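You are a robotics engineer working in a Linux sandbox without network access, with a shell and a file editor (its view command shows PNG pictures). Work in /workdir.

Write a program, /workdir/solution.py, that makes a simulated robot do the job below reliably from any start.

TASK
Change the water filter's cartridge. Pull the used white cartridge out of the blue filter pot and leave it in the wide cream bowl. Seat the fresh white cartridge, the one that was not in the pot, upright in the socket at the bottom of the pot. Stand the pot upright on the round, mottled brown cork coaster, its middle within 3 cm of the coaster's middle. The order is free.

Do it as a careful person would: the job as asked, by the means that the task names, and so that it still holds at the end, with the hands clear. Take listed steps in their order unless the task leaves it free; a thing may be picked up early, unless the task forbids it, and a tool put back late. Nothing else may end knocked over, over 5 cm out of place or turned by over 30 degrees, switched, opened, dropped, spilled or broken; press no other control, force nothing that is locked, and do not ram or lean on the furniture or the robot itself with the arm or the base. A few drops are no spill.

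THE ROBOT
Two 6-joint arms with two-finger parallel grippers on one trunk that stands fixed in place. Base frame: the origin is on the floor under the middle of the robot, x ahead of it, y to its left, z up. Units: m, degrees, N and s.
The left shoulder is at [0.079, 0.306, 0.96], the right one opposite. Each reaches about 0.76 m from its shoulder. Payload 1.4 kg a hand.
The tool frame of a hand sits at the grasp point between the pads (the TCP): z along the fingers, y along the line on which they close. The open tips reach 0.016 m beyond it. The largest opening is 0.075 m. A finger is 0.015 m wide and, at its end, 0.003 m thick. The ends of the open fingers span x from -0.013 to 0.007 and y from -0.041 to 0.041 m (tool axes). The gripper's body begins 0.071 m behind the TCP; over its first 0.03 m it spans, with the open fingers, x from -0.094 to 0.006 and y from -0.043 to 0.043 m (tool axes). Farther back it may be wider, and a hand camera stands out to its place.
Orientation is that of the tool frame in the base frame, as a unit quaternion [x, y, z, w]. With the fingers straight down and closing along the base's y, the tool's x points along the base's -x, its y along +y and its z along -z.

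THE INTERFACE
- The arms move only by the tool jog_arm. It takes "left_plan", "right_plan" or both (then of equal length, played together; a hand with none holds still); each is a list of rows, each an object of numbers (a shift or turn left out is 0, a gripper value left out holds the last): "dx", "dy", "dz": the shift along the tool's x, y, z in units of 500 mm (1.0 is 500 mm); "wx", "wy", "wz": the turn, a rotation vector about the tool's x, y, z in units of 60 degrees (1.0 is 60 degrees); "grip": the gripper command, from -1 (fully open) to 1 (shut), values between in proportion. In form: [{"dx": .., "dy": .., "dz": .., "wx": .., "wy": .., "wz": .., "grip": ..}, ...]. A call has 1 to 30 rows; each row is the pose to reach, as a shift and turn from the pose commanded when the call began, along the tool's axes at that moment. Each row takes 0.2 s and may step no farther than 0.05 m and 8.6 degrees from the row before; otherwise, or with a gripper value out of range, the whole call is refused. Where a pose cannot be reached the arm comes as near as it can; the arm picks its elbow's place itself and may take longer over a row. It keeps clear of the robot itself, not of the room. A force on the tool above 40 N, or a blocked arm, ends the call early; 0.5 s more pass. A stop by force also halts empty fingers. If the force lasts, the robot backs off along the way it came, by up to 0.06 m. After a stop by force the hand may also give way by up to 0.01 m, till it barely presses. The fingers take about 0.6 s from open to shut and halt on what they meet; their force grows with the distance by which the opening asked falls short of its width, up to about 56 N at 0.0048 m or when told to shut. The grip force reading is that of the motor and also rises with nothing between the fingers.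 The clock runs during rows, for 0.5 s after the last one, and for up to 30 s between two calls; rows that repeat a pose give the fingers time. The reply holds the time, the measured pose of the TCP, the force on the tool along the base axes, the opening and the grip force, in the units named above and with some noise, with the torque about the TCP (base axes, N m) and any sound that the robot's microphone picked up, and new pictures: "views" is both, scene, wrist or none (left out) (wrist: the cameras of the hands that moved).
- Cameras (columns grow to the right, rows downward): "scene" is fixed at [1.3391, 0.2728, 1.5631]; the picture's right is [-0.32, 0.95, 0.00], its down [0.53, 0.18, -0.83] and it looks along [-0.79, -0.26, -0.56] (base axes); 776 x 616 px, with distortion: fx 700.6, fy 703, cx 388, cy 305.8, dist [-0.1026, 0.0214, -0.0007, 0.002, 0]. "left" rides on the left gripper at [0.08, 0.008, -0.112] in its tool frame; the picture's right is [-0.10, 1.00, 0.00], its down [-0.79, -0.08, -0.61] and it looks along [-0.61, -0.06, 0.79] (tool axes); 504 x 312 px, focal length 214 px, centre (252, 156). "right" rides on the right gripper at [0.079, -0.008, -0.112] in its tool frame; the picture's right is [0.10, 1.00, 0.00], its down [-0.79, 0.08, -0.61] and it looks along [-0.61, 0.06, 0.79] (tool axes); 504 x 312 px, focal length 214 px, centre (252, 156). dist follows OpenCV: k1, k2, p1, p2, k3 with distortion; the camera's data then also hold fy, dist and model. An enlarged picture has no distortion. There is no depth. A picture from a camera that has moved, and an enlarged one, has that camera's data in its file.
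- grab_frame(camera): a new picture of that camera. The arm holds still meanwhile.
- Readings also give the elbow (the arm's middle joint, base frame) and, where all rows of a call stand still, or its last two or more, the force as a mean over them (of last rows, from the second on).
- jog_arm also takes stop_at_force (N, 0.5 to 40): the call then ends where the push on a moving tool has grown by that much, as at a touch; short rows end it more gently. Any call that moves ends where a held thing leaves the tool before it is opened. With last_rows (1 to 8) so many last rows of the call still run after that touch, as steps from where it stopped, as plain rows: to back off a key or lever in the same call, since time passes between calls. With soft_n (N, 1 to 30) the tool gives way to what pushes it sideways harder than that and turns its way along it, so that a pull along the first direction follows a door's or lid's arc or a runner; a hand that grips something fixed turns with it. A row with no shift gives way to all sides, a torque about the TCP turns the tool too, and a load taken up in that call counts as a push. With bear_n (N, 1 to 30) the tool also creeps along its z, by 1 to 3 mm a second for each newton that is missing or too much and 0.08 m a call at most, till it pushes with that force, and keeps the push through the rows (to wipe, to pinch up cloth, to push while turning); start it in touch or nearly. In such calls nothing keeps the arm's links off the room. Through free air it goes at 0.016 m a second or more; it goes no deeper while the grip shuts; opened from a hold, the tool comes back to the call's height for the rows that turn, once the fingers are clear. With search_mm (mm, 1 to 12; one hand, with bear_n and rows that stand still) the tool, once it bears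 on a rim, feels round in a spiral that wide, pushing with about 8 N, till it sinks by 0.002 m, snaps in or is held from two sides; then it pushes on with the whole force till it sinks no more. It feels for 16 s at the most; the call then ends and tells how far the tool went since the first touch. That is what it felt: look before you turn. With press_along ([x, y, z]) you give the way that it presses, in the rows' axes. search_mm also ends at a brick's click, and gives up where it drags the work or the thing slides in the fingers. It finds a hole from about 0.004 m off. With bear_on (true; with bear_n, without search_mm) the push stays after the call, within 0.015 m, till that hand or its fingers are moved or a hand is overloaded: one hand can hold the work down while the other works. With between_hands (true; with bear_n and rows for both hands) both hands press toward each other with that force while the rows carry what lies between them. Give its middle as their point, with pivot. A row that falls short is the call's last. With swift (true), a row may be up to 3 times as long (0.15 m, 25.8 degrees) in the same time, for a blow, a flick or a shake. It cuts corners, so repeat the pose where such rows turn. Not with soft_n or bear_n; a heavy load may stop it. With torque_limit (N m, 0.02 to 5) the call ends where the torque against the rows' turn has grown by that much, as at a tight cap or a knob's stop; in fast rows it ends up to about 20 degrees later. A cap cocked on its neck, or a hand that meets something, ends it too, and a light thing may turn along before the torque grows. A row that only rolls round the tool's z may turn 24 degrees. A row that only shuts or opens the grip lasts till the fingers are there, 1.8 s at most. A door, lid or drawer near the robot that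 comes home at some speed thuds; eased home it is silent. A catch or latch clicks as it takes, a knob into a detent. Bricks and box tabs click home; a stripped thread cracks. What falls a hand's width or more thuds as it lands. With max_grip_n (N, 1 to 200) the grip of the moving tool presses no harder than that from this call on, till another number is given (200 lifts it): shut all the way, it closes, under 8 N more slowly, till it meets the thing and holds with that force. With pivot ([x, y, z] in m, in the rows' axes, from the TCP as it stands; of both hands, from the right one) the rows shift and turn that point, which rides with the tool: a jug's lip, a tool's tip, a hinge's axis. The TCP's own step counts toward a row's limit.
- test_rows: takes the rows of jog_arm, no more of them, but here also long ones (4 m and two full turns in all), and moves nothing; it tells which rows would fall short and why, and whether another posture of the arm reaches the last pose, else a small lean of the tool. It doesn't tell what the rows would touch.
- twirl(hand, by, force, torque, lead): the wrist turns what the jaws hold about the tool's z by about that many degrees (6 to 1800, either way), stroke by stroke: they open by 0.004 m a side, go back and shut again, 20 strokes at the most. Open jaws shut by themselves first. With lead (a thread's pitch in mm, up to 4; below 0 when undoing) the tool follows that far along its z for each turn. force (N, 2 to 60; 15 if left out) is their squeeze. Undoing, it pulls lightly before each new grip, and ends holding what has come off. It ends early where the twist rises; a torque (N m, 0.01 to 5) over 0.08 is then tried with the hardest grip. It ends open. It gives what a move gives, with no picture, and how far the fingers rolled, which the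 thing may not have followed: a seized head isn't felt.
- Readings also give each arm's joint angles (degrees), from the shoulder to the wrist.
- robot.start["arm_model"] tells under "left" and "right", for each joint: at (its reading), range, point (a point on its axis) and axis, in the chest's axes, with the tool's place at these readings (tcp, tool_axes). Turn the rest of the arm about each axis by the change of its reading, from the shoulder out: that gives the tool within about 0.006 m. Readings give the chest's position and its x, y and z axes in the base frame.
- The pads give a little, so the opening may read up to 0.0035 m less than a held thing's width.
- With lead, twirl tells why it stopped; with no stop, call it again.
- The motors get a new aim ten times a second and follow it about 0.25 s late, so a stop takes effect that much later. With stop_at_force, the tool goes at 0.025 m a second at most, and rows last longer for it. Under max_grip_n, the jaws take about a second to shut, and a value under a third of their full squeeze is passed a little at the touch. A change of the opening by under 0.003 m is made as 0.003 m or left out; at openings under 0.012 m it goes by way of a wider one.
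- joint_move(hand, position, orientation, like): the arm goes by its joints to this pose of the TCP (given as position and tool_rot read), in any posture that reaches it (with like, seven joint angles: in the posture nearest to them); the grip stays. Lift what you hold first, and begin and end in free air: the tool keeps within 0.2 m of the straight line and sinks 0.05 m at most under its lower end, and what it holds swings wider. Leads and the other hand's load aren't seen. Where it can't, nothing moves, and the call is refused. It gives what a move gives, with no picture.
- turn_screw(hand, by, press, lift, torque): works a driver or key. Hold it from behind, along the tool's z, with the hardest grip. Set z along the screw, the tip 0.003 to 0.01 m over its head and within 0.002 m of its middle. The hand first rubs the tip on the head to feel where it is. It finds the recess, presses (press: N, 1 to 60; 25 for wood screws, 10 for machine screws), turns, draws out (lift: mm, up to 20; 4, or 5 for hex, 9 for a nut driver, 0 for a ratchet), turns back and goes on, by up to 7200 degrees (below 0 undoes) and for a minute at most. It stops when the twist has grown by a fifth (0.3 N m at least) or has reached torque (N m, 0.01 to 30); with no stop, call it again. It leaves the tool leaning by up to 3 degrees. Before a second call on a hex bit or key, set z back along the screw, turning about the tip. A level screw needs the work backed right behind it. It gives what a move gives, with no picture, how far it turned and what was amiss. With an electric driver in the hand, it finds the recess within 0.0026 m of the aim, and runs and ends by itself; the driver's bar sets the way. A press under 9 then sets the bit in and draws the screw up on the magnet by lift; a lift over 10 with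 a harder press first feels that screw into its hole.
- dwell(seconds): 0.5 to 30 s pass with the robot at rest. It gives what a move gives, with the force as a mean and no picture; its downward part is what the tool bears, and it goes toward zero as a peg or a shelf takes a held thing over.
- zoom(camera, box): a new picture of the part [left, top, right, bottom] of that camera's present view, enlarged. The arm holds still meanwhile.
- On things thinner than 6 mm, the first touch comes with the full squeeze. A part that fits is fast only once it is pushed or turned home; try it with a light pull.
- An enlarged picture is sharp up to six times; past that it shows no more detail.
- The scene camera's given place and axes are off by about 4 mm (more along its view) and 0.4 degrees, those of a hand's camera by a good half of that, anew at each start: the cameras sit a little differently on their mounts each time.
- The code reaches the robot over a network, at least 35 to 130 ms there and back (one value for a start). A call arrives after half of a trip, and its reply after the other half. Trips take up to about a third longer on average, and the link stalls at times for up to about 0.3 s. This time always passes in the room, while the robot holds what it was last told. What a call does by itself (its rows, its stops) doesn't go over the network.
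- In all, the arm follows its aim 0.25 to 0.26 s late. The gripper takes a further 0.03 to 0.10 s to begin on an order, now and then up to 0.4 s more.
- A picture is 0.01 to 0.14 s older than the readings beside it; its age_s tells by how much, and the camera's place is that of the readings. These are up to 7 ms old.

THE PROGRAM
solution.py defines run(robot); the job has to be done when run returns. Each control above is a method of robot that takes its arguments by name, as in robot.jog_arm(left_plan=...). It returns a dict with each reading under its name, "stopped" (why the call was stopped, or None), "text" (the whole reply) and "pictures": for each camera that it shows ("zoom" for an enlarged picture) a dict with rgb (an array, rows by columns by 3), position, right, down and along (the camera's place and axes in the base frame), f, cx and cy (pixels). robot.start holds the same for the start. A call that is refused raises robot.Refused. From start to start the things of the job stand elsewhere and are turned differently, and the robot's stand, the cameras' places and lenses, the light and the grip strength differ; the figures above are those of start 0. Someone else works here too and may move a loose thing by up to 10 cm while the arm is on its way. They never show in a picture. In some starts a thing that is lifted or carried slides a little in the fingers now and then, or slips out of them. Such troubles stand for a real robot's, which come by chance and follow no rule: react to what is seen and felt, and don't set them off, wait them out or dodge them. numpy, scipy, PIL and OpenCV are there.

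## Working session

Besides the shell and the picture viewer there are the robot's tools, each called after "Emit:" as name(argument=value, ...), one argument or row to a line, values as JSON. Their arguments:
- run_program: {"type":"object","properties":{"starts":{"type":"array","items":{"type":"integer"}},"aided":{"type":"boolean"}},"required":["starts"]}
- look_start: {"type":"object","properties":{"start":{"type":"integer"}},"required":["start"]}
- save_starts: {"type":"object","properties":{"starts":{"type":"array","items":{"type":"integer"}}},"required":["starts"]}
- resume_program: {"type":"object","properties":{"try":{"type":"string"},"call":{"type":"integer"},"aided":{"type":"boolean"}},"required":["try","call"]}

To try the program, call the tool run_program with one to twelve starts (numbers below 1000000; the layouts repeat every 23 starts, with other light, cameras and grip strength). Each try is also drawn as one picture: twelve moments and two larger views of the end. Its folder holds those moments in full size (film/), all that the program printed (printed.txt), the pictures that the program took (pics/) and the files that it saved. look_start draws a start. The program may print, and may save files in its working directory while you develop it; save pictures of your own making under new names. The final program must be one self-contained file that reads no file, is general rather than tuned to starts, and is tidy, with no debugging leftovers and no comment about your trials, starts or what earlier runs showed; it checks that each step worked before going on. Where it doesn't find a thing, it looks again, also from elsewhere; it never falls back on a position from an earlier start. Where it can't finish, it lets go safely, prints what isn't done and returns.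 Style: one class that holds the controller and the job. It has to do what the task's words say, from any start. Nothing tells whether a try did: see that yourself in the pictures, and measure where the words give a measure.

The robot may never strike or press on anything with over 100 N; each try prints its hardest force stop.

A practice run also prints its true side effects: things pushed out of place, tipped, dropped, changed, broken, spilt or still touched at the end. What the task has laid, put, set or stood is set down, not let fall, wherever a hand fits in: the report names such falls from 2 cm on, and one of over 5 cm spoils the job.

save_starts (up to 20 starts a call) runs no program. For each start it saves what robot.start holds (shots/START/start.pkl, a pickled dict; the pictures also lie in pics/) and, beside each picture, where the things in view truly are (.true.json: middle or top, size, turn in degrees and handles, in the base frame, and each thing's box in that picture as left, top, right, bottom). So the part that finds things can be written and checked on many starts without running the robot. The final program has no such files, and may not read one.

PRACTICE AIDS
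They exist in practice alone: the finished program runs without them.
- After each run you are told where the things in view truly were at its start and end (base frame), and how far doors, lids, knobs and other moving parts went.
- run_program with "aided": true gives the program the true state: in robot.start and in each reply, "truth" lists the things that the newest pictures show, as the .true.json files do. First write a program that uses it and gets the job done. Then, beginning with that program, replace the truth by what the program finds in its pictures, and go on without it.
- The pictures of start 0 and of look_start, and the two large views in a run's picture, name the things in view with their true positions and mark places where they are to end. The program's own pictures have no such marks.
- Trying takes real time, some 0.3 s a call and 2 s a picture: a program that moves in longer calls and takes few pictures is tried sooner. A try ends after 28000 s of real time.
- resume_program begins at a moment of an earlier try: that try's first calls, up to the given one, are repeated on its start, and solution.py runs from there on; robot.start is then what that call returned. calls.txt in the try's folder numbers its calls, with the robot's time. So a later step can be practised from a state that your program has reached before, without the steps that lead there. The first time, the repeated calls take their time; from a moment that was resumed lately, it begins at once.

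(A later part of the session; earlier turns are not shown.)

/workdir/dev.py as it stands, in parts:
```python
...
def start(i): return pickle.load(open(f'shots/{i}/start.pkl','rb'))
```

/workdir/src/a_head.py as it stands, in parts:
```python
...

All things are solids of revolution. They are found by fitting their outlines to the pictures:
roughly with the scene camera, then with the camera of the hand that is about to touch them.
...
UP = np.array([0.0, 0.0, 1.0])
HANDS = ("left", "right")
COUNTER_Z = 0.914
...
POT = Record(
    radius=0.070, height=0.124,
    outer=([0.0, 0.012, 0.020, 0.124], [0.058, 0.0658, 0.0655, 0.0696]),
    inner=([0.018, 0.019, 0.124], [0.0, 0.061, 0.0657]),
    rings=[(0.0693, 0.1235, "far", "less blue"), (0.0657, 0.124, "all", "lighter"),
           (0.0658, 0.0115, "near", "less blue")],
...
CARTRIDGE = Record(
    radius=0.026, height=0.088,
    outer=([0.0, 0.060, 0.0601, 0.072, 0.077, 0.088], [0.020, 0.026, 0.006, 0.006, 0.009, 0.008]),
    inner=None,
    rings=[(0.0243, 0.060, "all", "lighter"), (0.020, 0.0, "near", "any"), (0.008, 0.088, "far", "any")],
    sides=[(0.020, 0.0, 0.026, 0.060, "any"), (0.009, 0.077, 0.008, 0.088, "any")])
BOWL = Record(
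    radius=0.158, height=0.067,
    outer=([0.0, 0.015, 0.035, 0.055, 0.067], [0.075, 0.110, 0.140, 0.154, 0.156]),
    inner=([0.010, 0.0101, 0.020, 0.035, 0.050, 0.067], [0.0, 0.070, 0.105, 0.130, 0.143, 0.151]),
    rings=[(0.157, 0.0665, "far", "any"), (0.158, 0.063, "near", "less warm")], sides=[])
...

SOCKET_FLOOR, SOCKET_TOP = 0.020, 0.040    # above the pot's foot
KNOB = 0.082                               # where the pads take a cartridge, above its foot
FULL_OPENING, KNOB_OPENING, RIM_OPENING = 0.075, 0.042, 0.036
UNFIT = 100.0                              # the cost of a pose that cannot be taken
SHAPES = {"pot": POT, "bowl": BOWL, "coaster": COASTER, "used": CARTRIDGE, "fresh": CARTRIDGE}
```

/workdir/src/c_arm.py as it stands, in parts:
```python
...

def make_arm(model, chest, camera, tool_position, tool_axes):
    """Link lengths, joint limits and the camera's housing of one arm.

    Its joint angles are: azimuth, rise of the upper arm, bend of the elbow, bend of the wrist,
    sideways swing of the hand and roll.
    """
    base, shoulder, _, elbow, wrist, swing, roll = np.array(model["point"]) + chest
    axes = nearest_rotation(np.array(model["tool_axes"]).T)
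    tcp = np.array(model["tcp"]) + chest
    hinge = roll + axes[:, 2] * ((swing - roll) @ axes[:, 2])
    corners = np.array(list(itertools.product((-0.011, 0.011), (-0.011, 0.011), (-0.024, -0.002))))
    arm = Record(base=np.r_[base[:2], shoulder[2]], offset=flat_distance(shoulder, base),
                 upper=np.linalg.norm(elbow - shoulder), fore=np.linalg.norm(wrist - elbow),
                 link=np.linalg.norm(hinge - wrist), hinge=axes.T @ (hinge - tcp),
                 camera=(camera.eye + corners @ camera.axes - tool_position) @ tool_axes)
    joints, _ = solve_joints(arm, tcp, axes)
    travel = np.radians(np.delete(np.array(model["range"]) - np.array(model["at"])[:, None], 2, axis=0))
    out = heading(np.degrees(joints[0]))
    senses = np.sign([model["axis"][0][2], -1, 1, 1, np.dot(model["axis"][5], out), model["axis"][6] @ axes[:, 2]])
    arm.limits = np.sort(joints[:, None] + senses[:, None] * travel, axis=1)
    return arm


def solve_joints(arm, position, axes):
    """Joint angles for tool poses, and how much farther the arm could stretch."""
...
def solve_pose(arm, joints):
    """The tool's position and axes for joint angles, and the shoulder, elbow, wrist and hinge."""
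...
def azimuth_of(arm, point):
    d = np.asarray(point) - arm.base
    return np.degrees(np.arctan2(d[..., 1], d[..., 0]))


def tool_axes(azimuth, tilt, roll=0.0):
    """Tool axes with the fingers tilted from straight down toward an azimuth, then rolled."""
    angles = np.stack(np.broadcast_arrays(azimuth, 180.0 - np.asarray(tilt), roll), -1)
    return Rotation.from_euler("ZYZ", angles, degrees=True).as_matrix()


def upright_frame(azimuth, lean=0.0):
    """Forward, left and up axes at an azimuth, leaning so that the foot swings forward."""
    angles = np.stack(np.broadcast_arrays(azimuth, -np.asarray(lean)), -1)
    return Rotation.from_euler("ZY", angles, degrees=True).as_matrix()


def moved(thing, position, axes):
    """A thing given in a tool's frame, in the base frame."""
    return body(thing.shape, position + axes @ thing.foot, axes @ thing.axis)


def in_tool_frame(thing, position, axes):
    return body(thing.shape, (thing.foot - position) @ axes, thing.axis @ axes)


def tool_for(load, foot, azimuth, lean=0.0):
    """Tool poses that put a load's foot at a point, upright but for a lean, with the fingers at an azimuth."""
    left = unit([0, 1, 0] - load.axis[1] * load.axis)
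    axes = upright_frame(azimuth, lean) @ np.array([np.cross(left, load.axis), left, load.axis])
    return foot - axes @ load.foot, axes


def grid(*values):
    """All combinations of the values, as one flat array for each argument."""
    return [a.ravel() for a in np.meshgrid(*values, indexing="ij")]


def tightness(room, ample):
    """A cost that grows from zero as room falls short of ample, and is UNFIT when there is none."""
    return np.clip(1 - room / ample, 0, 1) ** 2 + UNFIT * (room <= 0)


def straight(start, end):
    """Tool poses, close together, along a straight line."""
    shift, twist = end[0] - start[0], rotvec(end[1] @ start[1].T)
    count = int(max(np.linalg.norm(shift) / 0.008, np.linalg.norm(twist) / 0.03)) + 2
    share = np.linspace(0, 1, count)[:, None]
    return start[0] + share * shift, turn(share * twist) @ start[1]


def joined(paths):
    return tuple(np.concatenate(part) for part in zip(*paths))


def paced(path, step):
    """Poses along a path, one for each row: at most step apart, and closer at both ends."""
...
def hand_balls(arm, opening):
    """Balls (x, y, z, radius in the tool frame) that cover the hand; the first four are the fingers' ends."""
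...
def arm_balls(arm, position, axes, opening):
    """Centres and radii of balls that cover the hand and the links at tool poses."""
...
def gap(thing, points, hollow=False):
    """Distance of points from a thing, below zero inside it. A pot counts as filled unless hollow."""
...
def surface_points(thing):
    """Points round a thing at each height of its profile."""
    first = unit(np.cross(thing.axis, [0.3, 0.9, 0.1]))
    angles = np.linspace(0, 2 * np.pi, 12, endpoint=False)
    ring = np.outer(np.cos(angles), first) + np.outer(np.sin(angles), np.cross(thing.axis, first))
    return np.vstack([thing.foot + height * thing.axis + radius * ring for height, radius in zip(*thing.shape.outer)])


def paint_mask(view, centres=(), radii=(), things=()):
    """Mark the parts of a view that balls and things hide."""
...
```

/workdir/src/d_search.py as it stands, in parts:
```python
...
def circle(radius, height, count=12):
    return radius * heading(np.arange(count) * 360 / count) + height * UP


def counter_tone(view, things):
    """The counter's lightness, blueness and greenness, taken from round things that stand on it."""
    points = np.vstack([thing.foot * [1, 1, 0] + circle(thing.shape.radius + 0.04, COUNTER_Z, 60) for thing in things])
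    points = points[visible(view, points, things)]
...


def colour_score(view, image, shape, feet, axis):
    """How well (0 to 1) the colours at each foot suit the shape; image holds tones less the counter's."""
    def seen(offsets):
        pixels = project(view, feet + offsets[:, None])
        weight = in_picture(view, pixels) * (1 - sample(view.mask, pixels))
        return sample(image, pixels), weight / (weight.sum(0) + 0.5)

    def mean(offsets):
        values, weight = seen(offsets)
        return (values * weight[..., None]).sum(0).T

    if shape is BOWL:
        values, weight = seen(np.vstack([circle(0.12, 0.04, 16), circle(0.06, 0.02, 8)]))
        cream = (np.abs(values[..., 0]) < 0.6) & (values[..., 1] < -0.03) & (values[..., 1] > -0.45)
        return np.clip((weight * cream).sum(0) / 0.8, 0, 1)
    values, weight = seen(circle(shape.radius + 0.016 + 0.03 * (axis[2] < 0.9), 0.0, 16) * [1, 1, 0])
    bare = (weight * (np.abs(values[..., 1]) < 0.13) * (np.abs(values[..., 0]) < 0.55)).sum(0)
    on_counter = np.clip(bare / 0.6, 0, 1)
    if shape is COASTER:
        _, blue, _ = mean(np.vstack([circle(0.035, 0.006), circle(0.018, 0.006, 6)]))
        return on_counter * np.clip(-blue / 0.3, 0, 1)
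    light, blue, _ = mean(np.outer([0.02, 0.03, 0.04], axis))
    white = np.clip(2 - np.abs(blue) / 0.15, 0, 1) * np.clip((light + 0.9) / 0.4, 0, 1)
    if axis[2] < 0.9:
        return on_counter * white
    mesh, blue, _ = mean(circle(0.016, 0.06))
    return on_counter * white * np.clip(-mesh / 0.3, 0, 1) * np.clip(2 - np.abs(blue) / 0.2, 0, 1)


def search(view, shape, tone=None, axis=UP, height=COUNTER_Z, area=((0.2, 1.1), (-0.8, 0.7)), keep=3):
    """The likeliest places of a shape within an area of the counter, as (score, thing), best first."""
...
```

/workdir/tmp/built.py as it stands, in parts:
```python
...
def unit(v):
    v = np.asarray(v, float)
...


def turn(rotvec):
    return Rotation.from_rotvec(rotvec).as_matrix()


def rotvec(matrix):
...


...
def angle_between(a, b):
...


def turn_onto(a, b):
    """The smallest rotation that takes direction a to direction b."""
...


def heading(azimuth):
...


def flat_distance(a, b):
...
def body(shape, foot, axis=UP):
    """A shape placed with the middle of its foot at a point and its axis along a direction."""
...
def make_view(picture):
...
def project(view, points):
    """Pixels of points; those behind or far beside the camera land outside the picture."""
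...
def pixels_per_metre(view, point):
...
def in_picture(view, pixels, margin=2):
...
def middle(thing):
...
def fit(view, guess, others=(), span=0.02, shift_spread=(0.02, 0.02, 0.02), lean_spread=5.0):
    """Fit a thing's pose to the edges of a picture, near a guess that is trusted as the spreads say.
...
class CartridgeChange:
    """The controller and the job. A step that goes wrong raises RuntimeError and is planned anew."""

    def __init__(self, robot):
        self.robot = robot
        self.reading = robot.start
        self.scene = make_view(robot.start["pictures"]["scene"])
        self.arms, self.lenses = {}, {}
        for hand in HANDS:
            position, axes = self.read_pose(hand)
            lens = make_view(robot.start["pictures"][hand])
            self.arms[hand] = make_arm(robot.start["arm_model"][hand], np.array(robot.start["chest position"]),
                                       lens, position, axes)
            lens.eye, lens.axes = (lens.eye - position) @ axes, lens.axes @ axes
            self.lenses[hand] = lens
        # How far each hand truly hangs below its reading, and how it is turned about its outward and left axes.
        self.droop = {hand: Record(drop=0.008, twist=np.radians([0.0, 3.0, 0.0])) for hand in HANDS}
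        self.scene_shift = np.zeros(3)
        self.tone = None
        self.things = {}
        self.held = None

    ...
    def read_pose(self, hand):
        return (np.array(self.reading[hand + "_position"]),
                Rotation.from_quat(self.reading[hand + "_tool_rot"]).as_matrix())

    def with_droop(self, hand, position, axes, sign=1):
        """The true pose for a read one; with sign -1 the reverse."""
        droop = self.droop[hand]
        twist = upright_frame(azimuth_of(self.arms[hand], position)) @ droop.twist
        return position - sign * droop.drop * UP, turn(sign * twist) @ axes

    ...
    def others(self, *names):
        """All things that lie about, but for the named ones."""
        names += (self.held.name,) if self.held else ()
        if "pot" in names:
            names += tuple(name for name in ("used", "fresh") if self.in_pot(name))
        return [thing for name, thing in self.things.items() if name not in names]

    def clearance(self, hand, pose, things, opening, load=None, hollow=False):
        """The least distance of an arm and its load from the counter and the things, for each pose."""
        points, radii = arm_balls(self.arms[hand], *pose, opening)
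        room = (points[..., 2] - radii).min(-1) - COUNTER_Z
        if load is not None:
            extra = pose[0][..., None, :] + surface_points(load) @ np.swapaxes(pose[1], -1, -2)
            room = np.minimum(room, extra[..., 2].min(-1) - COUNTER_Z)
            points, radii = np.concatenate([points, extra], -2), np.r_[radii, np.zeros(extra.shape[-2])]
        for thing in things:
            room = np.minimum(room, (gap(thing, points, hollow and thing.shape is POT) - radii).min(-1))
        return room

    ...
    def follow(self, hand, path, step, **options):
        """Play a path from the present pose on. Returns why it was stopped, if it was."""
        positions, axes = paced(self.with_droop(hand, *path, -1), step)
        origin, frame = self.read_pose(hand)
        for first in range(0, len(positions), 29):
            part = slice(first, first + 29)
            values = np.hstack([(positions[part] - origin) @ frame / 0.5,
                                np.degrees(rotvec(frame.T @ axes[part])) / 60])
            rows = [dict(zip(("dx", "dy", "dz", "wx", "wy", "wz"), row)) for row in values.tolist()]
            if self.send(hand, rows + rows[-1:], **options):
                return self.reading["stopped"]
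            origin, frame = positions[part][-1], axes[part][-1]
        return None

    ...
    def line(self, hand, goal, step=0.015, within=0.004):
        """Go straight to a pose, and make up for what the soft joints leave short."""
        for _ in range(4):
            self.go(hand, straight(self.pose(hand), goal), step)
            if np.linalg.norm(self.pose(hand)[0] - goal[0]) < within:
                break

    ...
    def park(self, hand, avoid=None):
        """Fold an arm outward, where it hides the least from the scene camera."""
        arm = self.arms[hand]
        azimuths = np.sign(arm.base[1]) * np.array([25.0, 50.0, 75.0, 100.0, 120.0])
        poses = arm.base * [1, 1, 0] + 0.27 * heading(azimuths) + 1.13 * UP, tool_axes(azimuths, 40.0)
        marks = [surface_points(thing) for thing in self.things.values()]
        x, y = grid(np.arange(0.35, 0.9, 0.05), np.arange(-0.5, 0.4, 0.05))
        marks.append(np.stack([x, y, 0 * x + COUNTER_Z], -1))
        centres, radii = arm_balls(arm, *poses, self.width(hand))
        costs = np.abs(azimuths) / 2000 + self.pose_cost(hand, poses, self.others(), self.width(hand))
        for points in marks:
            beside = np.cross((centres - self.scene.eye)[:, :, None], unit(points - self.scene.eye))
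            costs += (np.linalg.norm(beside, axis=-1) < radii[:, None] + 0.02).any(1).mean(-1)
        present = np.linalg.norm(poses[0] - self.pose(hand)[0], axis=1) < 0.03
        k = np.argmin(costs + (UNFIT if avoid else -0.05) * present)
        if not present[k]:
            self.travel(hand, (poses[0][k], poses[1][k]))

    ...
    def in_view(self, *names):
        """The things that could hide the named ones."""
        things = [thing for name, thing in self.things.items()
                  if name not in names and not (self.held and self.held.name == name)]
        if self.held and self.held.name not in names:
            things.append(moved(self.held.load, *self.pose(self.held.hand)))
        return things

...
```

View /workdir/tmp/m.png

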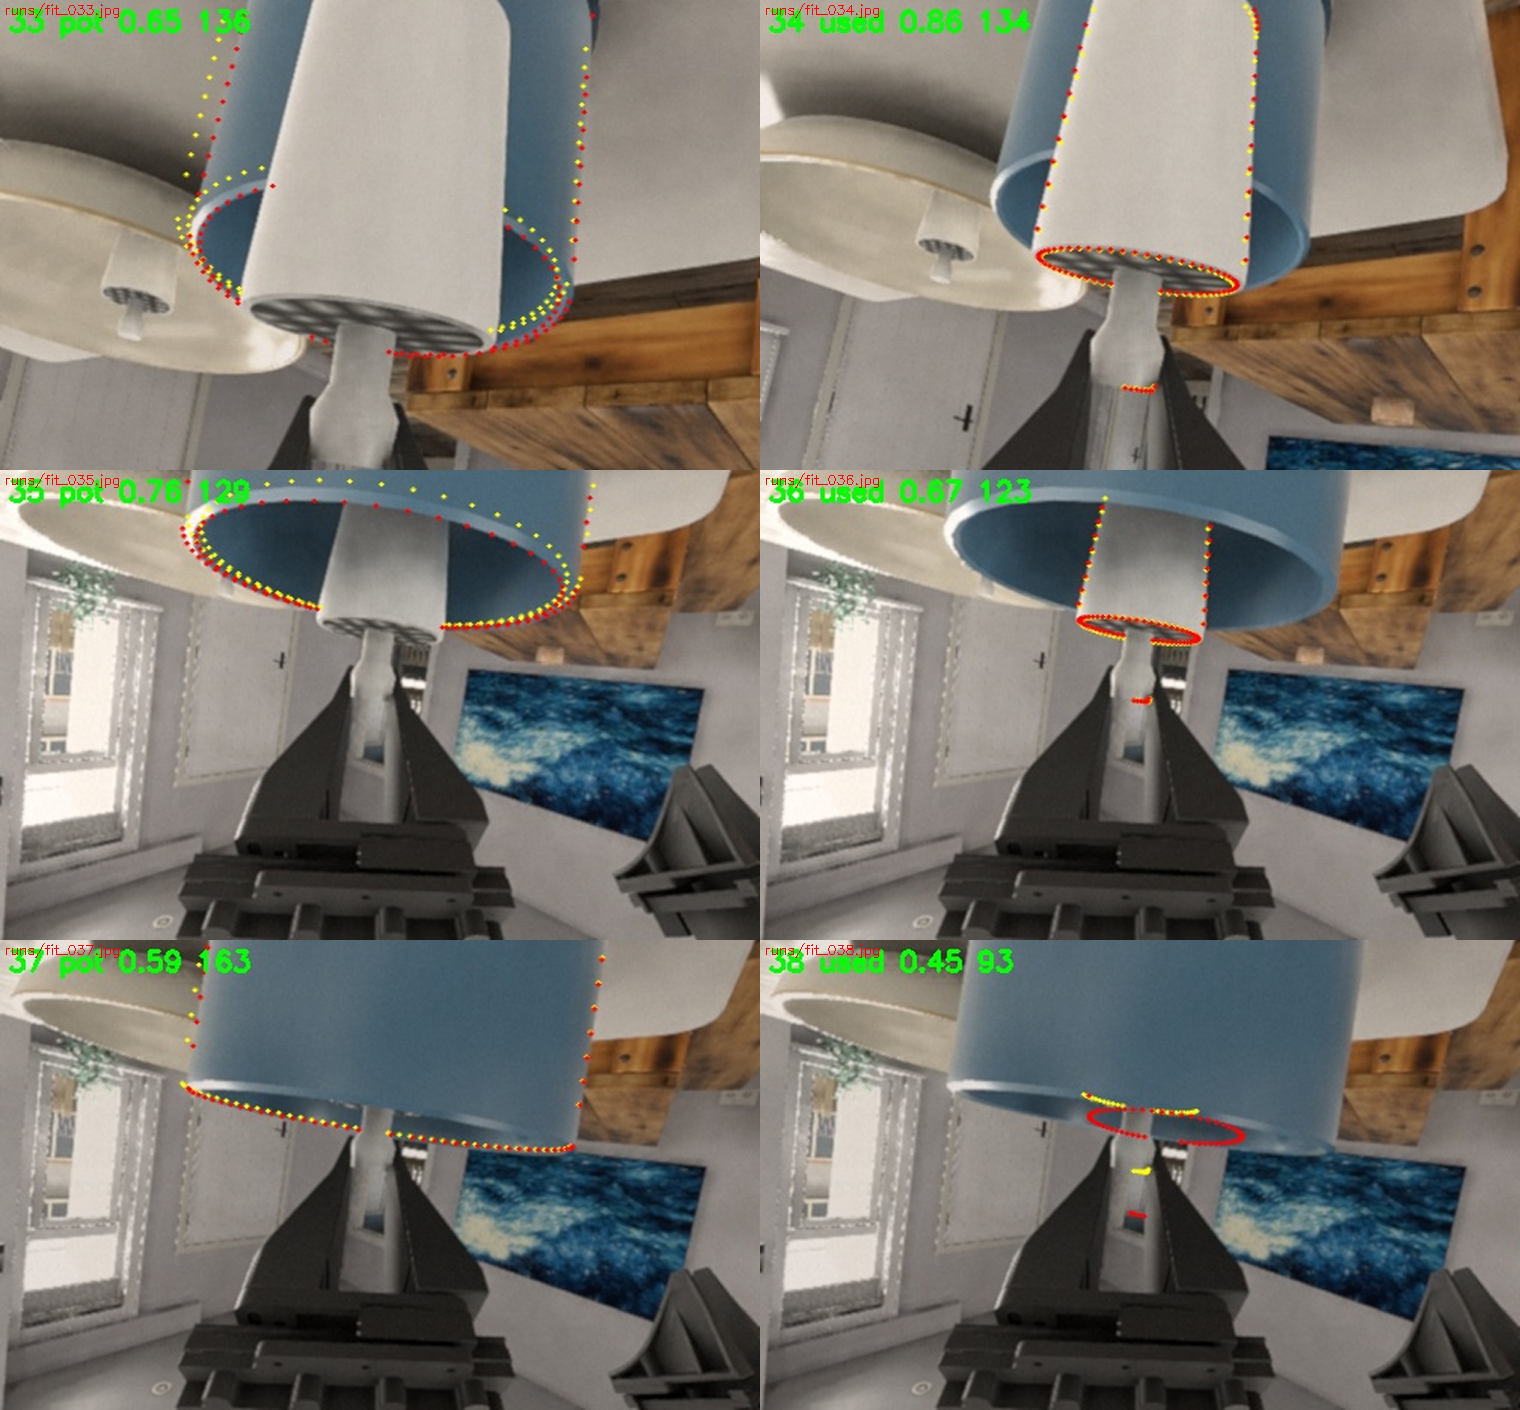

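```bash
cd /workdir && python3 - <<'E'
s=open('src/a_head.py').read()
s=s.replace('inner=([0.010, 0.0101, 0.020, 0.035, 0.050, 0.067], [0.0, 0.070, 0.105, 0.130, 0.143, 0.151])','inner=([0.006, 0.0061, 0.018, 0.035, 0.050, 0.067], [0.0, 0.075, 0.105, 0.130, 0.143, 0.151])')
s=s.replace('''SOCKET_FLOOR, SOCKET_TOP = 0.020, 0.040    # above the pot's foot
KNOB = 0.082                               # where the pads take a cartridge, above its foot
''','''SOCKET_FLOOR, SOCKET_TOP = 0.020, 0.036    # above the pot's foot
KNOB, WAIST = 0.082, 0.038                 # where the pads can take a cartridge, above its foot
LYING = 84.3                               # the lean of a cartridge that lies on its tapered side
''')
open('src/a_head.py','w').write(s)

s=open('src/c_arm.py').read()
s=s.replace('''def upright_frame(azimuth, lean=0.0):
    """Forward, left and up axes at an azimuth, leaning so that the foot swings forward."""
    angles = np.stack(np.broadcast_arrays(azimuth, -np.asarray(lean)), -1)
    return Rotation.from_euler("ZY", angles, degrees=True).as_matrix()
''','''def stance(azimuth, lean=0.0, spin=0.0):
    """A thing's forward, left and up axes: facing an azimuth, its foot swung forward by lean, then spun."""
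    angles = np.stack(np.broadcast_arrays(azimuth, -np.asarray(lean), spin), -1)
    return Rotation.from_euler("ZYZ", angles, degrees=True).as_matrix()


def upright(thing):
    return thing.axis[2] > 0.9


def foot_azimuth(thing):
    """The direction in which the foot of a leaning or lying thing points."""
    return np.degrees(np.arctan2(-thing.axis[1], -thing.axis[0]))


def lying(centre, azimuth, level=COUNTER_Z):
    """A cartridge that lies on a level surface with its middle over a point."""
    axis = stance(azimuth, LYING)[:, 2]
    foot = centre[:2] - axis[:2] * CARTRIDGE.height / 2
    return body(CARTRIDGE, [*foot, level + CARTRIDGE.outer[1][0]], axis)


def rested(seen, like):
    """A measured thing, put right so that it stands or lies as another does, on the same surface."""
    if upright(like):
        return body(like.shape, [*seen.foot[:2], like.foot[2]])
    return lying(middle(seen), foot_azimuth(seen), like.foot[2] - CARTRIDGE.outer[1][0])
''')
s=s.replace('''def tool_for(load, foot, azimuth, lean=0.0):
    """Tool poses that put a load's foot at a point, upright but for a lean, with the fingers at an azimuth."""
    left = unit([0, 1, 0] - load.axis[1] * load.axis)
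    axes = upright_frame(azimuth, lean) @ np.array([np.cross(left, load.axis), left, load.axis])
''','''def tool_for(load, foot, frame):
    """Tool poses that put a load's foot at a point, in a stance; the pads close along its left axis."""
    left = unit([0, 1, 0] - load.axis[1] * load.axis)
    axes = frame @ np.array([np.cross(left, load.axis), left, load.axis])
''')
open('src/c_arm.py','w').write(s)

s=open('src/d_search.py').read()
s=s.replace("np.vstack([circle(0.035, 0.006), circle(0.018, 0.006, 6)])","np.vstack([circle(0.042, 0.006, 16), circle(0.025, 0.006, 8)])")
open('src/d_search.py','w').write(s)
E
cat > src/e_control.py <<'E'


class CartridgeChange:
    """The controller and the job. A step that goes wrong raises RuntimeError and is planned anew."""

    def __init__(self, robot):
        self.robot = robot
        self.reading = robot.start
        self.scene = make_view(robot.start["pictures"]["scene"])
        self.scene_shift = np.zeros(3)
        self.arms, self.lenses = {}, {}
        for hand in HANDS:
            position, axes = self.read_pose(hand)
            lens = make_view(robot.start["pictures"][hand])
            self.arms[hand] = make_arm(robot.start["arm_model"][hand], np.array(robot.start["chest position"]),
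                                       lens, position, axes)
            lens.eye, lens.axes = (lens.eye - position) @ axes, lens.axes @ axes
            self.lenses[hand] = lens
        self.aims = {hand: self.read_pose(hand) for hand in HANDS}
        # How far each hand truly hangs below its reading, and how it is turned about its outward and left axes.
        self.droop = {hand: Record(drop=0.005, twist=np.radians([0.0, 1.0, 0.0])) for hand in HANDS}
        self.things = {}      # where things were last seen or left
        self.astray = {}      # where things were before they went missing
        self.ground = []      # points of the counter that things have stood on
        self.held = None
        self.troubles = 0
        self.chance = np.random.default_rng(0)

    # ------------------------------------------------------------ what is known

    def read_pose(self, hand):
        return (np.array(self.reading[hand + "_position"]),
                Rotation.from_quat(self.reading[hand + "_tool_rot"]).as_matrix())

    def with_droop(self, hand, position, axes, sign=1):
        """The true pose for a read one; with sign -1 the reverse."""
        droop = self.droop[hand]
        twist = stance(azimuth_of(self.arms[hand], position)) @ droop.twist
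        return position - sign * droop.drop * UP, turn(sign * twist) @ axes

    def pose(self, hand):
        return self.with_droop(hand, *self.read_pose(hand))

    def width(self, hand):
        return self.reading[hand + "_width"]

    def load(self, hand):
        return self.held.load if self.held and self.held.hand == hand else None

    def carried(self):
        """The held thing in the base frame."""
        return moved(self.held.load, *self.pose(self.held.hand))

    def others(self, *names):
        """All things that lie about, but for the named ones."""
        names += (self.held.name,) if self.held else ()
        if "pot" in names:
            names += tuple(self.contents("pot"))
        return [thing for name, thing in self.things.items() if name not in names]

    def in_view(self, *names):
        """The things that could hide the named ones."""
        things = {**self.things, **({self.held.name: self.carried()} if self.held else {})}
        return [thing for name, thing in things.items() if name not in names]

    def contents(self, vessel):
        """The names of the cartridges that are in the pot or the bowl."""
        if vessel not in self.things or vessel not in ("pot", "bowl"):
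            return []
        return [name for name in ("used", "fresh") if name in self.things
                and flat_distance(middle(self.things[name]), self.things[vessel].foot) < SHAPES[vessel].radius - 0.01]

    def place(self, name, thing):
        """Note a thing's new pose; what is in it goes along."""
        for content in self.contents(name):
            self.things[content].foot += thing.foot - self.things[name].foot
        self.things[name] = body(thing.shape, thing.foot, thing.axis)
        self.astray.pop(name, None)

    def lose(self, name):
        self.astray[name] = self.things.pop(name)

    def on_coaster(self):
        return ("pot" in self.things and "coaster" in self.things
                and flat_distance(self.things["pot"].foot, self.things["coaster"].foot) < 0.02)

    def seated(self, name):
        if name not in self.contents("pot"):
            return False
        offset = self.things[name].foot - self.things["pot"].foot - SOCKET_FLOOR * UP
        return abs(offset[2]) < 0.008 and np.hypot(*offset[:2]) < 0.01 and angle_between(self.things[name].axis, UP) < 9

    # ------------------------------------------------------------ what is possible

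    def clearance(self, hand, pose, things, opening, load=None, hollow=False):
        """The least distance of an arm and its load from the counter and the things, for each pose."""
        points, radii = arm_balls(self.arms[hand], *pose, opening)
        if load is not None:
            extra = pose[0][..., None, :] + surface_points(load) @ np.swapaxes(pose[1], -1, -2)
            points, radii = np.concatenate([points, extra], -2), np.r_[radii, np.zeros(extra.shape[-2])]
        room = (points[..., 2] - radii).min(-1) - COUNTER_Z
        for thing in things:
            room = np.minimum(room, (gap(thing, points, hollow and thing.shape is POT) - radii).min(-1))
        return room

    def reach_cost(self, hand, pose):
        arm = self.arms[hand]
        joints, slack = solve_joints(arm, *self.with_droop(hand, *pose, -1))
        spare = np.minimum(joints - arm.limits[:, 0], arm.limits[:, 1] - joints).min(-1)
        return tightness(slack, 0.02) + tightness(spare, np.radians(7))

    def pose_cost(self, hand, poses, things, opening, load=None, hollow=False):
        """For each pose: zero if it is easy, more near the arm's limits or near things, UNFIT beyond."""
        cost = self.reach_cost(hand, poses)
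        ok = cost < UNFIT
        if ok.any():
            room = self.clearance(hand, (poses[0][ok], poses[1][ok]), things, opening, load, hollow)
            cost[ok] += tightness(room, 0.015)
        return cost

    def variety(self, count):
        """Small costs by chance, so that what went wrong is not tried in just the same way again."""
        return 0.15 * min(self.troubles, 5) * self.chance.random(count)

    # ------------------------------------------------------------ moving

    def send(self, hand, rows):
        """Play rows; raises if they are stopped or the held thing is lost."""
        self.reading = self.robot.jog_arm(**{hand + "_plan": rows})
        stopped = self.reading["stopped"]
        if stopped:
            self.aims[hand] = self.read_pose(hand)
        if self.held and self.held.hand == hand and self.width(hand) < 0.4 * self.held.width:
            name, thing, self.held = self.held.name, self.carried(), None
            self.place(name, thing)
            self.lose(name)
            raise RuntimeError(f"{TITLES[name]} slipped out of the fingers")
        if stopped:
            raise RuntimeError(stopped)

    def follow(self, hand, path, step, relax=False):
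        """Play a path from the present pose on.

        The soft joints trail their aim. That lead is kept, or with relax given up along the way.
        """
        positions, axes = paced(self.with_droop(hand, *path, -1), step)
        (position, frame), (aim, aim_axes) = self.read_pose(hand), self.aims[hand]
        relax = relax or np.linalg.norm(aim - position) > 0.06
        if relax and len(positions) < 4:
            positions, axes = (np.concatenate([part, [part[-1]] * 3]) for part in (positions, axes))
        share = np.linspace(1, 0 if relax else 1, len(positions) + 1)[1:, None]
        positions, axes = positions + share * (aim - position), turn(share * rotvec(aim_axes @ frame.T)) @ axes
        for first in range(0, len(positions), 29):
            part, (aim, aim_axes) = slice(first, first + 29), self.aims[hand]
            values = np.hstack([(positions[part] - aim) @ aim_axes / 0.5,
                                np.degrees(rotvec(aim_axes.T @ axes[part])) / 60])
            rows = [dict(zip(("dx", "dy", "dz", "wx", "wy", "wz"), row)) for row in values.tolist()]
            self.aims[hand] = positions[part][-1], axes[part][-1]
            self.send(hand, rows + rows[-1:])

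    def miss(self, hand, goal):
        """How far the grasp point, or the foot of a held cartridge, is from where a pose would have it."""
        (position, axes), load = self.pose(hand), self.load(hand)
        point = load.foot if load is not None and load.shape is CARTRIDGE else np.zeros(3)
        return position - goal[0] + (axes - goal[1]) @ point

    def line(self, hand, goal, step=0.015, within=0.004, tries=4):
        """Go straight to a pose, and make up for what the soft joints leave short."""
        for _ in range(tries):
            if np.linalg.norm(self.miss(hand, goal)) < within:
                break
            self.follow(hand, straight(self.pose(hand), goal), step)

    def shift(self, hand, offset, step=0.012):
        position, axes = self.pose(hand)
        self.follow(hand, straight((position, axes), (position + offset, axes)), step)

    def routes(self, hand, start, goal, level):
        """Ways between two poses: straight, round the side, over the top and, unless level, by the joints."""
        arm = self.arms[hand]
        routes = [straight(start, goal)]
        side = np.cross(UP, unit((goal[0] - start[0]) * [1, 1, 0]))
        half = tuple(part[len(part) // 2] for part in routes[0])
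        for offset in (-0.12, -0.06, 0.06, 0.12):
            via = (half[0] + offset * side, half[1])
            routes.append(joined([straight(start, via), straight(via, goal)]))
        for height in (0.0, 0.04, 0.08, 0.14):
            top = max(start[0][2], goal[0][2]) + height
            stops = [start, *((np.r_[pose[0][:2], top], pose[1]) for pose in (start, goal)), goal]
            routes.append(joined(map(straight, stops, stops[1:])))
        if not level:
            ends = [solve_joints(arm, *self.with_droop(hand, *pose, -1))[0] for pose in (start, goal)]
            vias = [[[], [q + [0, 0.2, 0, 0, 0, 0]], [q + [0, 0.45, 0, 0, 0, 0]],
                     [q + [0, 0.3, 0, 0, 0, 0], np.r_[q[0], 1.85, 1.4, 1.1, 0, 0]]] for q in ends]
            for out, back in itertools.product(*vias):
                stops = [ends[0], *out, *back[::-1], ends[1]]
                joints = np.vstack([np.linspace(a, b, int(np.abs(b - a).max() / 0.02) + 2)
                                    for a, b in zip(stops, stops[1:])])
                routes.append(self.with_droop(hand, *solve_pose(arm, joints)[:2]))
        return routes

    def travel(self, hand, goal, step=0.03):
        """Go to a pose by the shortest way that keeps clear of things; the pot is kept level."""
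        load = self.load(hand)
        level = load is not None and load.shape is POT
        routes = self.routes(hand, self.pose(hand), goal, level)
        things = self.others(*(["coaster"] if load is None or level else []))
        costs = []
        for route in routes:
            room = self.clearance(hand, route, things, self.width(hand), load)
            covered = np.r_[0, np.cumsum(np.linalg.norm(np.diff(route[0], axis=0), axis=1))]
            wanted = np.minimum(np.minimum(room[0] + 0.15 * covered, room[-1] + 0.15 * (covered[-1] - covered)), 0.03)
            reach = self.reach_cost(hand, route)
            costs.append(covered[-1] + 40 * np.max(wanted - room) + 0.2 * (reach.max() - max(reach[0], reach[-1]))
                         + UNFIT * (room.min() < min(0.002, room[0] - 0.002, room[-1] - 0.002)))
        if min(costs) > UNFIT / 10:
            raise RuntimeError(f"there is no clear way for the {hand} hand")
        self.follow(hand, routes[int(np.argmin(costs))], step, relax=load is None)
        self.line(hand, goal, within=0.008, tries=3)

    def set_opening(self, hand, opening):
        if abs(self.width(hand) - opening) > 0.004:
            self.send(hand, [{"grip": 1 - 2 * opening / FULL_OPENING}] * 3)

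    def raise_hands(self):
        """Bring hands that hang beside the counter straight up."""
        for hand in HANDS:
            position, _ = self.pose(hand)
            if position[2] < COUNTER_Z + 0.06:
                self.shift(hand, (COUNTER_Z + 0.07 - position[2]) * UP, 0.03)

    def park(self, hand, elsewhere=False):
        """Fold an arm outward, where it hides the least from the scene camera."""
        arm = self.arms[hand]
        azimuths = np.sign(arm.base[1]) * np.array([25.0, 50.0, 75.0, 100.0, 120.0])
        poses = arm.base * [1, 1, 0] + 0.27 * heading(azimuths) + 1.13 * UP, tool_axes(azimuths, 40.0)
        marks = [surface_points(thing) for thing in self.things.values()]
        x, y = grid(np.arange(0.35, 0.9, 0.05), np.arange(-0.5, 0.4, 0.05))
        marks.append(np.stack([x, y, 0 * x + COUNTER_Z], -1))
        centres, radii = arm_balls(arm, *poses, self.width(hand))
        costs = np.abs(azimuths) / 2000 + self.pose_cost(hand, poses, self.others(), self.width(hand))
        for points in marks:
            beside = np.cross((centres - self.scene.eye)[:, :, None], unit(points - self.scene.eye))
            costs += (np.linalg.norm(beside, axis=-1) < radii[:, None] + 0.02).any(1).mean(-1)
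        present = np.linalg.norm(poses[0] - self.pose(hand)[0], axis=1) < 0.03
        k = np.argmin(costs + (UNFIT if elsewhere else -0.05) * present)
        if not present[k]:
            self.travel(hand, (poses[0][k], poses[1][k]))
E
cat > src/ee_look.py <<'E'

    # ------------------------------------------------------------ looking

    def picture(self, camera, thing=None, margin=0.03):
        """A new view in the base frame, enlarged round a thing if one is given, with the arms masked."""
        if camera == "scene":
            whole = Record(**{**vars(self.scene), "eye": self.scene.eye + self.scene_shift})
        else:
            position, axes = self.pose(camera)
            lens = self.lenses[camera]
            whole = Record(**{**vars(lens), "eye": position + axes @ lens.eye, "axes": lens.axes @ axes.T})
        box = np.zeros(4)
        if thing is not None:
            pixels = project(whole, surface_points(thing))
            border = margin * pixels_per_metre(whole, middle(thing))
            box = np.clip([pixels.min(0) - border, pixels.max(0) + border], 0, whole.size).ravel()
        extent = box[2:] - box[:2]
        if extent.min() > 16 and (extent / whole.size).max() < 0.75:
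            view = make_view(self.robot.zoom(camera=camera, box=[int(b) for b in box])["pictures"]["zoom"])
        else:
            view = make_view(self.robot.grab_frame(camera=camera)["pictures"][camera])
        if camera == "scene":
            view.eye = view.eye + self.scene_shift
            for hand in HANDS:
                paint_mask(view, *arm_balls(self.arms[hand], *self.pose(hand), self.width(hand)))
        else:
            read, frame = self.read_pose(camera)
            view.eye, view.axes = position + axes @ frame.T @ (view.eye - read), view.axes @ frame @ axes.T
            balls = hand_balls(self.arms[camera], self.width(camera))[:19]
            paint_mask(view, position + balls[:, :3] @ axes.T, balls[:, 3])
        return view

    def look_pose(self, hand, thing, near):
        """A pose, like the one given, from which the hand's camera looks down on a thing's top."""
        position, axes = near
        forward = unit(axes[:, 2] * [1, 1, 0] + 0.1 * heading(azimuth_of(self.arms[hand], position)))
        back, up, dip = grid(np.arange(0.0, 0.19, 0.03), np.arange(0.03, 0.16, 0.02), np.arange(-40, 21, 10))
        poses = (position - np.outer(back, forward) + np.outer(up, UP),
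                 turn(np.outer(np.radians(dip), np.cross(forward, UP))) @ axes)
        lens = self.lenses[hand]
        points = surface_points(thing)
        top = points[points[:, 2] > points[:, 2].max() - 0.07]
        framed = in_picture(lens, project(lens, (top - poses[0][:, None]) @ poses[1]), 12).mean(1)
        sight = poses[0] + poses[1] @ lens.eye - [*middle(thing)[:2], points[:, 2].max()]
        elevation = np.degrees(np.arcsin(unit(sight)[:, 2]))
        costs = (self.pose_cost(hand, poses, self.others(), self.width(hand) + 0.02, self.load(hand))
                 + 3 * (back + up) + np.abs(dip) / 80 + 4 * (1 - framed) + np.maximum(22 - elevation, 0) / 10)
        k = np.argmin(costs + self.variety(len(costs)))
        if costs[k] >= UNFIT:
            raise RuntimeError(f"the {hand} hand cannot get a look")
        return poses[0][k], poses[1][k]

    def sight(self, hand, name, span, lean=3.0):
        """Measure a resting thing with a hand's camera, and by it how the hand droops. Returns the view."""
        guess = self.things[name]
        view = self.picture(hand, guess, span + 0.01)
        seen = fit(view, guess, self.in_view(name), span, (span, span, 0.008), lean if upright(guess) else 10.0)
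        position, _ = self.pose(hand)
        fix = turn_onto(seen.axis, rested(seen, guess).axis)
        thing = body(seen.shape, position + fix @ (seen.foot - position), fix @ seen.axis)
        drop = thing.foot[2] - guess.foot[2]
        if seen.support < 0.5 or seen.count < 45 or angle_between(seen.axis, thing.axis) > 10 or abs(drop) > 0.03:
            raise RuntimeError(f"{TITLES[name]} is not where it was seen")
        droop = self.droop[hand]
        droop.twist = droop.twist + rotvec(fix) @ stance(azimuth_of(self.arms[hand], position))
        droop.drop += drop
        view.eye, view.axes = position + fix @ (view.eye - position) - drop * UP, view.axes @ fix.T
        self.place(name, rested(thing, guess))
        return view

    def sight_content(self, view, name):
        """Measure a cartridge that is in the pot."""
        seen = fit(view, self.things[name], self.in_view(name), 0.008, (0.004, 0.004, 0.004), 2.0)
        if seen.support < 0.6 or seen.count < 25:
            self.lose(name)
            raise RuntimeError(f"{TITLES[name]} is not in the pot as expected")
        self.place(name, seen)

    def sight_load(self, hand):
        """Measure how the held thing sits in the fingers."""
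        guess = self.carried()
        seen = fit(self.picture(hand, guess, 0.02), guess, self.in_view(self.held.name), 0.012, (0.008,) * 3, 8.0)
        if seen.support > 0.55 and seen.count > 45:
            self.held.load = in_tool_frame(seen, *self.pose(hand))

    def align_scene(self, name):
        """Shift the scene camera's frame so that it sees a thing where a hand's camera has just seen it."""
        thing = self.things[name]
        seen = fit(self.picture("scene", thing, 0.04), thing, self.in_view(name), 0.03, (0.02, 0.02, 0.001), 0.5)
        if seen.support > 0.5 and seen.count > 70:
            offset = (thing.foot - seen.foot) * [1, 1, 0]
            self.scene_shift += offset
            for other in self.others(name):
                other.foot += offset

    def confirm(self, camera, name, guess, span=0.012):
        """Fit a resting thing closely in an enlarged picture. Returns how well that went (0 to 1) and its pose."""
        exact = camera == "scene"
        lean = 15.0 if not upright(guess) else 1.0 if exact else 3.0
        seen = fit(self.picture(camera, guess, span + 0.015), guess, self.in_view(name), span,
                   (0.02, 0.02, 0.001 if exact else 0.006), lean)
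        return seen.support * (seen.count > 22), rested(seen, guess)

    def candidates(self, name, view):
        """Places in a view where a thing may be, the likeliest first."""
        shape = SHAPES[name]
        known = [thing for thing in self.in_view(name, "used", "fresh") if thing.shape is not BOWL]
        tone = None if shape is POT else counter_tone(view, known)
        masked = Record(**{**vars(view), "mask": view.mask.copy()})
        paint_mask(masked, things=[thing for thing in self.in_view(name) if thing.shape in (POT, CARTRIDGE)
                                   and shape is not POT])
        found = search(masked, shape, tone, keep=4)
        if shape is CARTRIDGE and name in self.astray:
            area = middle(self.astray[name])[:2, None] + [-0.35, 0.35]
            for azimuth in range(0, 360, 15):
                model = lying(np.zeros(3), azimuth)
                found += search(masked, shape, tone, model.axis, model.foot[2], area, keep=1)
        if shape is CARTRIDGE:
            found = [(score, guess) for score, guess in found
                     if all(gap(other, middle(guess)) > 0.01 for other in self.others(name, "coaster", "bowl"))]
        return [guess for score, guess in sorted(found, key=lambda entry: -entry[0])[:5] if score > 0.12]

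    def locate(self, name, camera="scene"):
        """Find a thing where it was, or else anywhere in a camera's view. Returns whether it was found."""
        known = self.things.get(name)
        best = (0.0, None) if known is None else self.confirm(camera, name, known)
        if best[0] < 0.7:
            for guess in self.candidates(name, self.picture(camera)):
                best = max(best, self.confirm(camera, name, guess), key=lambda entry: entry[0])
                if best[0] > 0.85 or (best[0] > 0.6 and guess.shape is not CARTRIDGE):
                    break
        if best[0] > 0.6:
            self.place(name, best[1])
        return best[0] > 0.6

    def survey(self):
        """Bring what is known up to date with the scene camera. Returns the names of the things not found."""
        missing = []
        for name in ("pot", "bowl", "coaster", "fresh", "used"):
            if name == "used" and "pot" in self.things and name not in self.things and name not in self.astray:
                self.things[name] = body(CARTRIDGE, self.things["pot"].foot + SOCKET_FLOOR * UP)
            if name in self.contents("pot") + self.contents("bowl") or (self.held and self.held.name == name):
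                continue
            if not self.locate(name) and not (name == "coaster" and self.on_coaster()):
                missing.append(name)
            elif upright(self.things[name]):
                thing = self.things[name]
                self.ground += list((thing.foot + circle(thing.shape.outer[1][0], 0.0))[:, :2])
        return missing
E
cat > src/f_plan.py <<'E'

    # ------------------------------------------------------------ planning

    def cartridge_grips(self, hand, name, thing):
        """Grips of a cartridge, by its knob or, if it has fallen, by its waist: poses, openings and costs."""
        standing = upright(thing)
        swing, tilt, askew, short, height = grid(
            np.arange(-45, 46, 15) if standing else np.arange(-90, 91, 15), np.arange(0, 91, 5),
            [0, -12, 12, -24, 24, -36, 36] if standing else [0, -15, 15, 180], [0, 0.004, 0.008] if standing else [0],
            [KNOB] if standing else [KNOB, WAIST])
        azimuth = azimuth_of(self.arms[hand], middle(thing)) + swing
        along = thing.axis @ tool_axes(azimuth, tilt)
        axes = tool_axes(azimuth, tilt, np.degrees(np.arctan(along[:, 1] / (along[:, 0] + 1e-9))) + askew)
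        position = thing.foot + np.outer(height, thing.axis) - short[:, None] * axes[:, :, 2]
        opening = np.where(height == KNOB, KNOB_OPENING if standing else NARROW_OPENING, FULL_OPENING)
        cost = np.abs(swing) / 150 + np.abs(askew % 180 and 0) if False else 0
        return position, axes, opening, cost
E
echo
```

```text
(no output)
```

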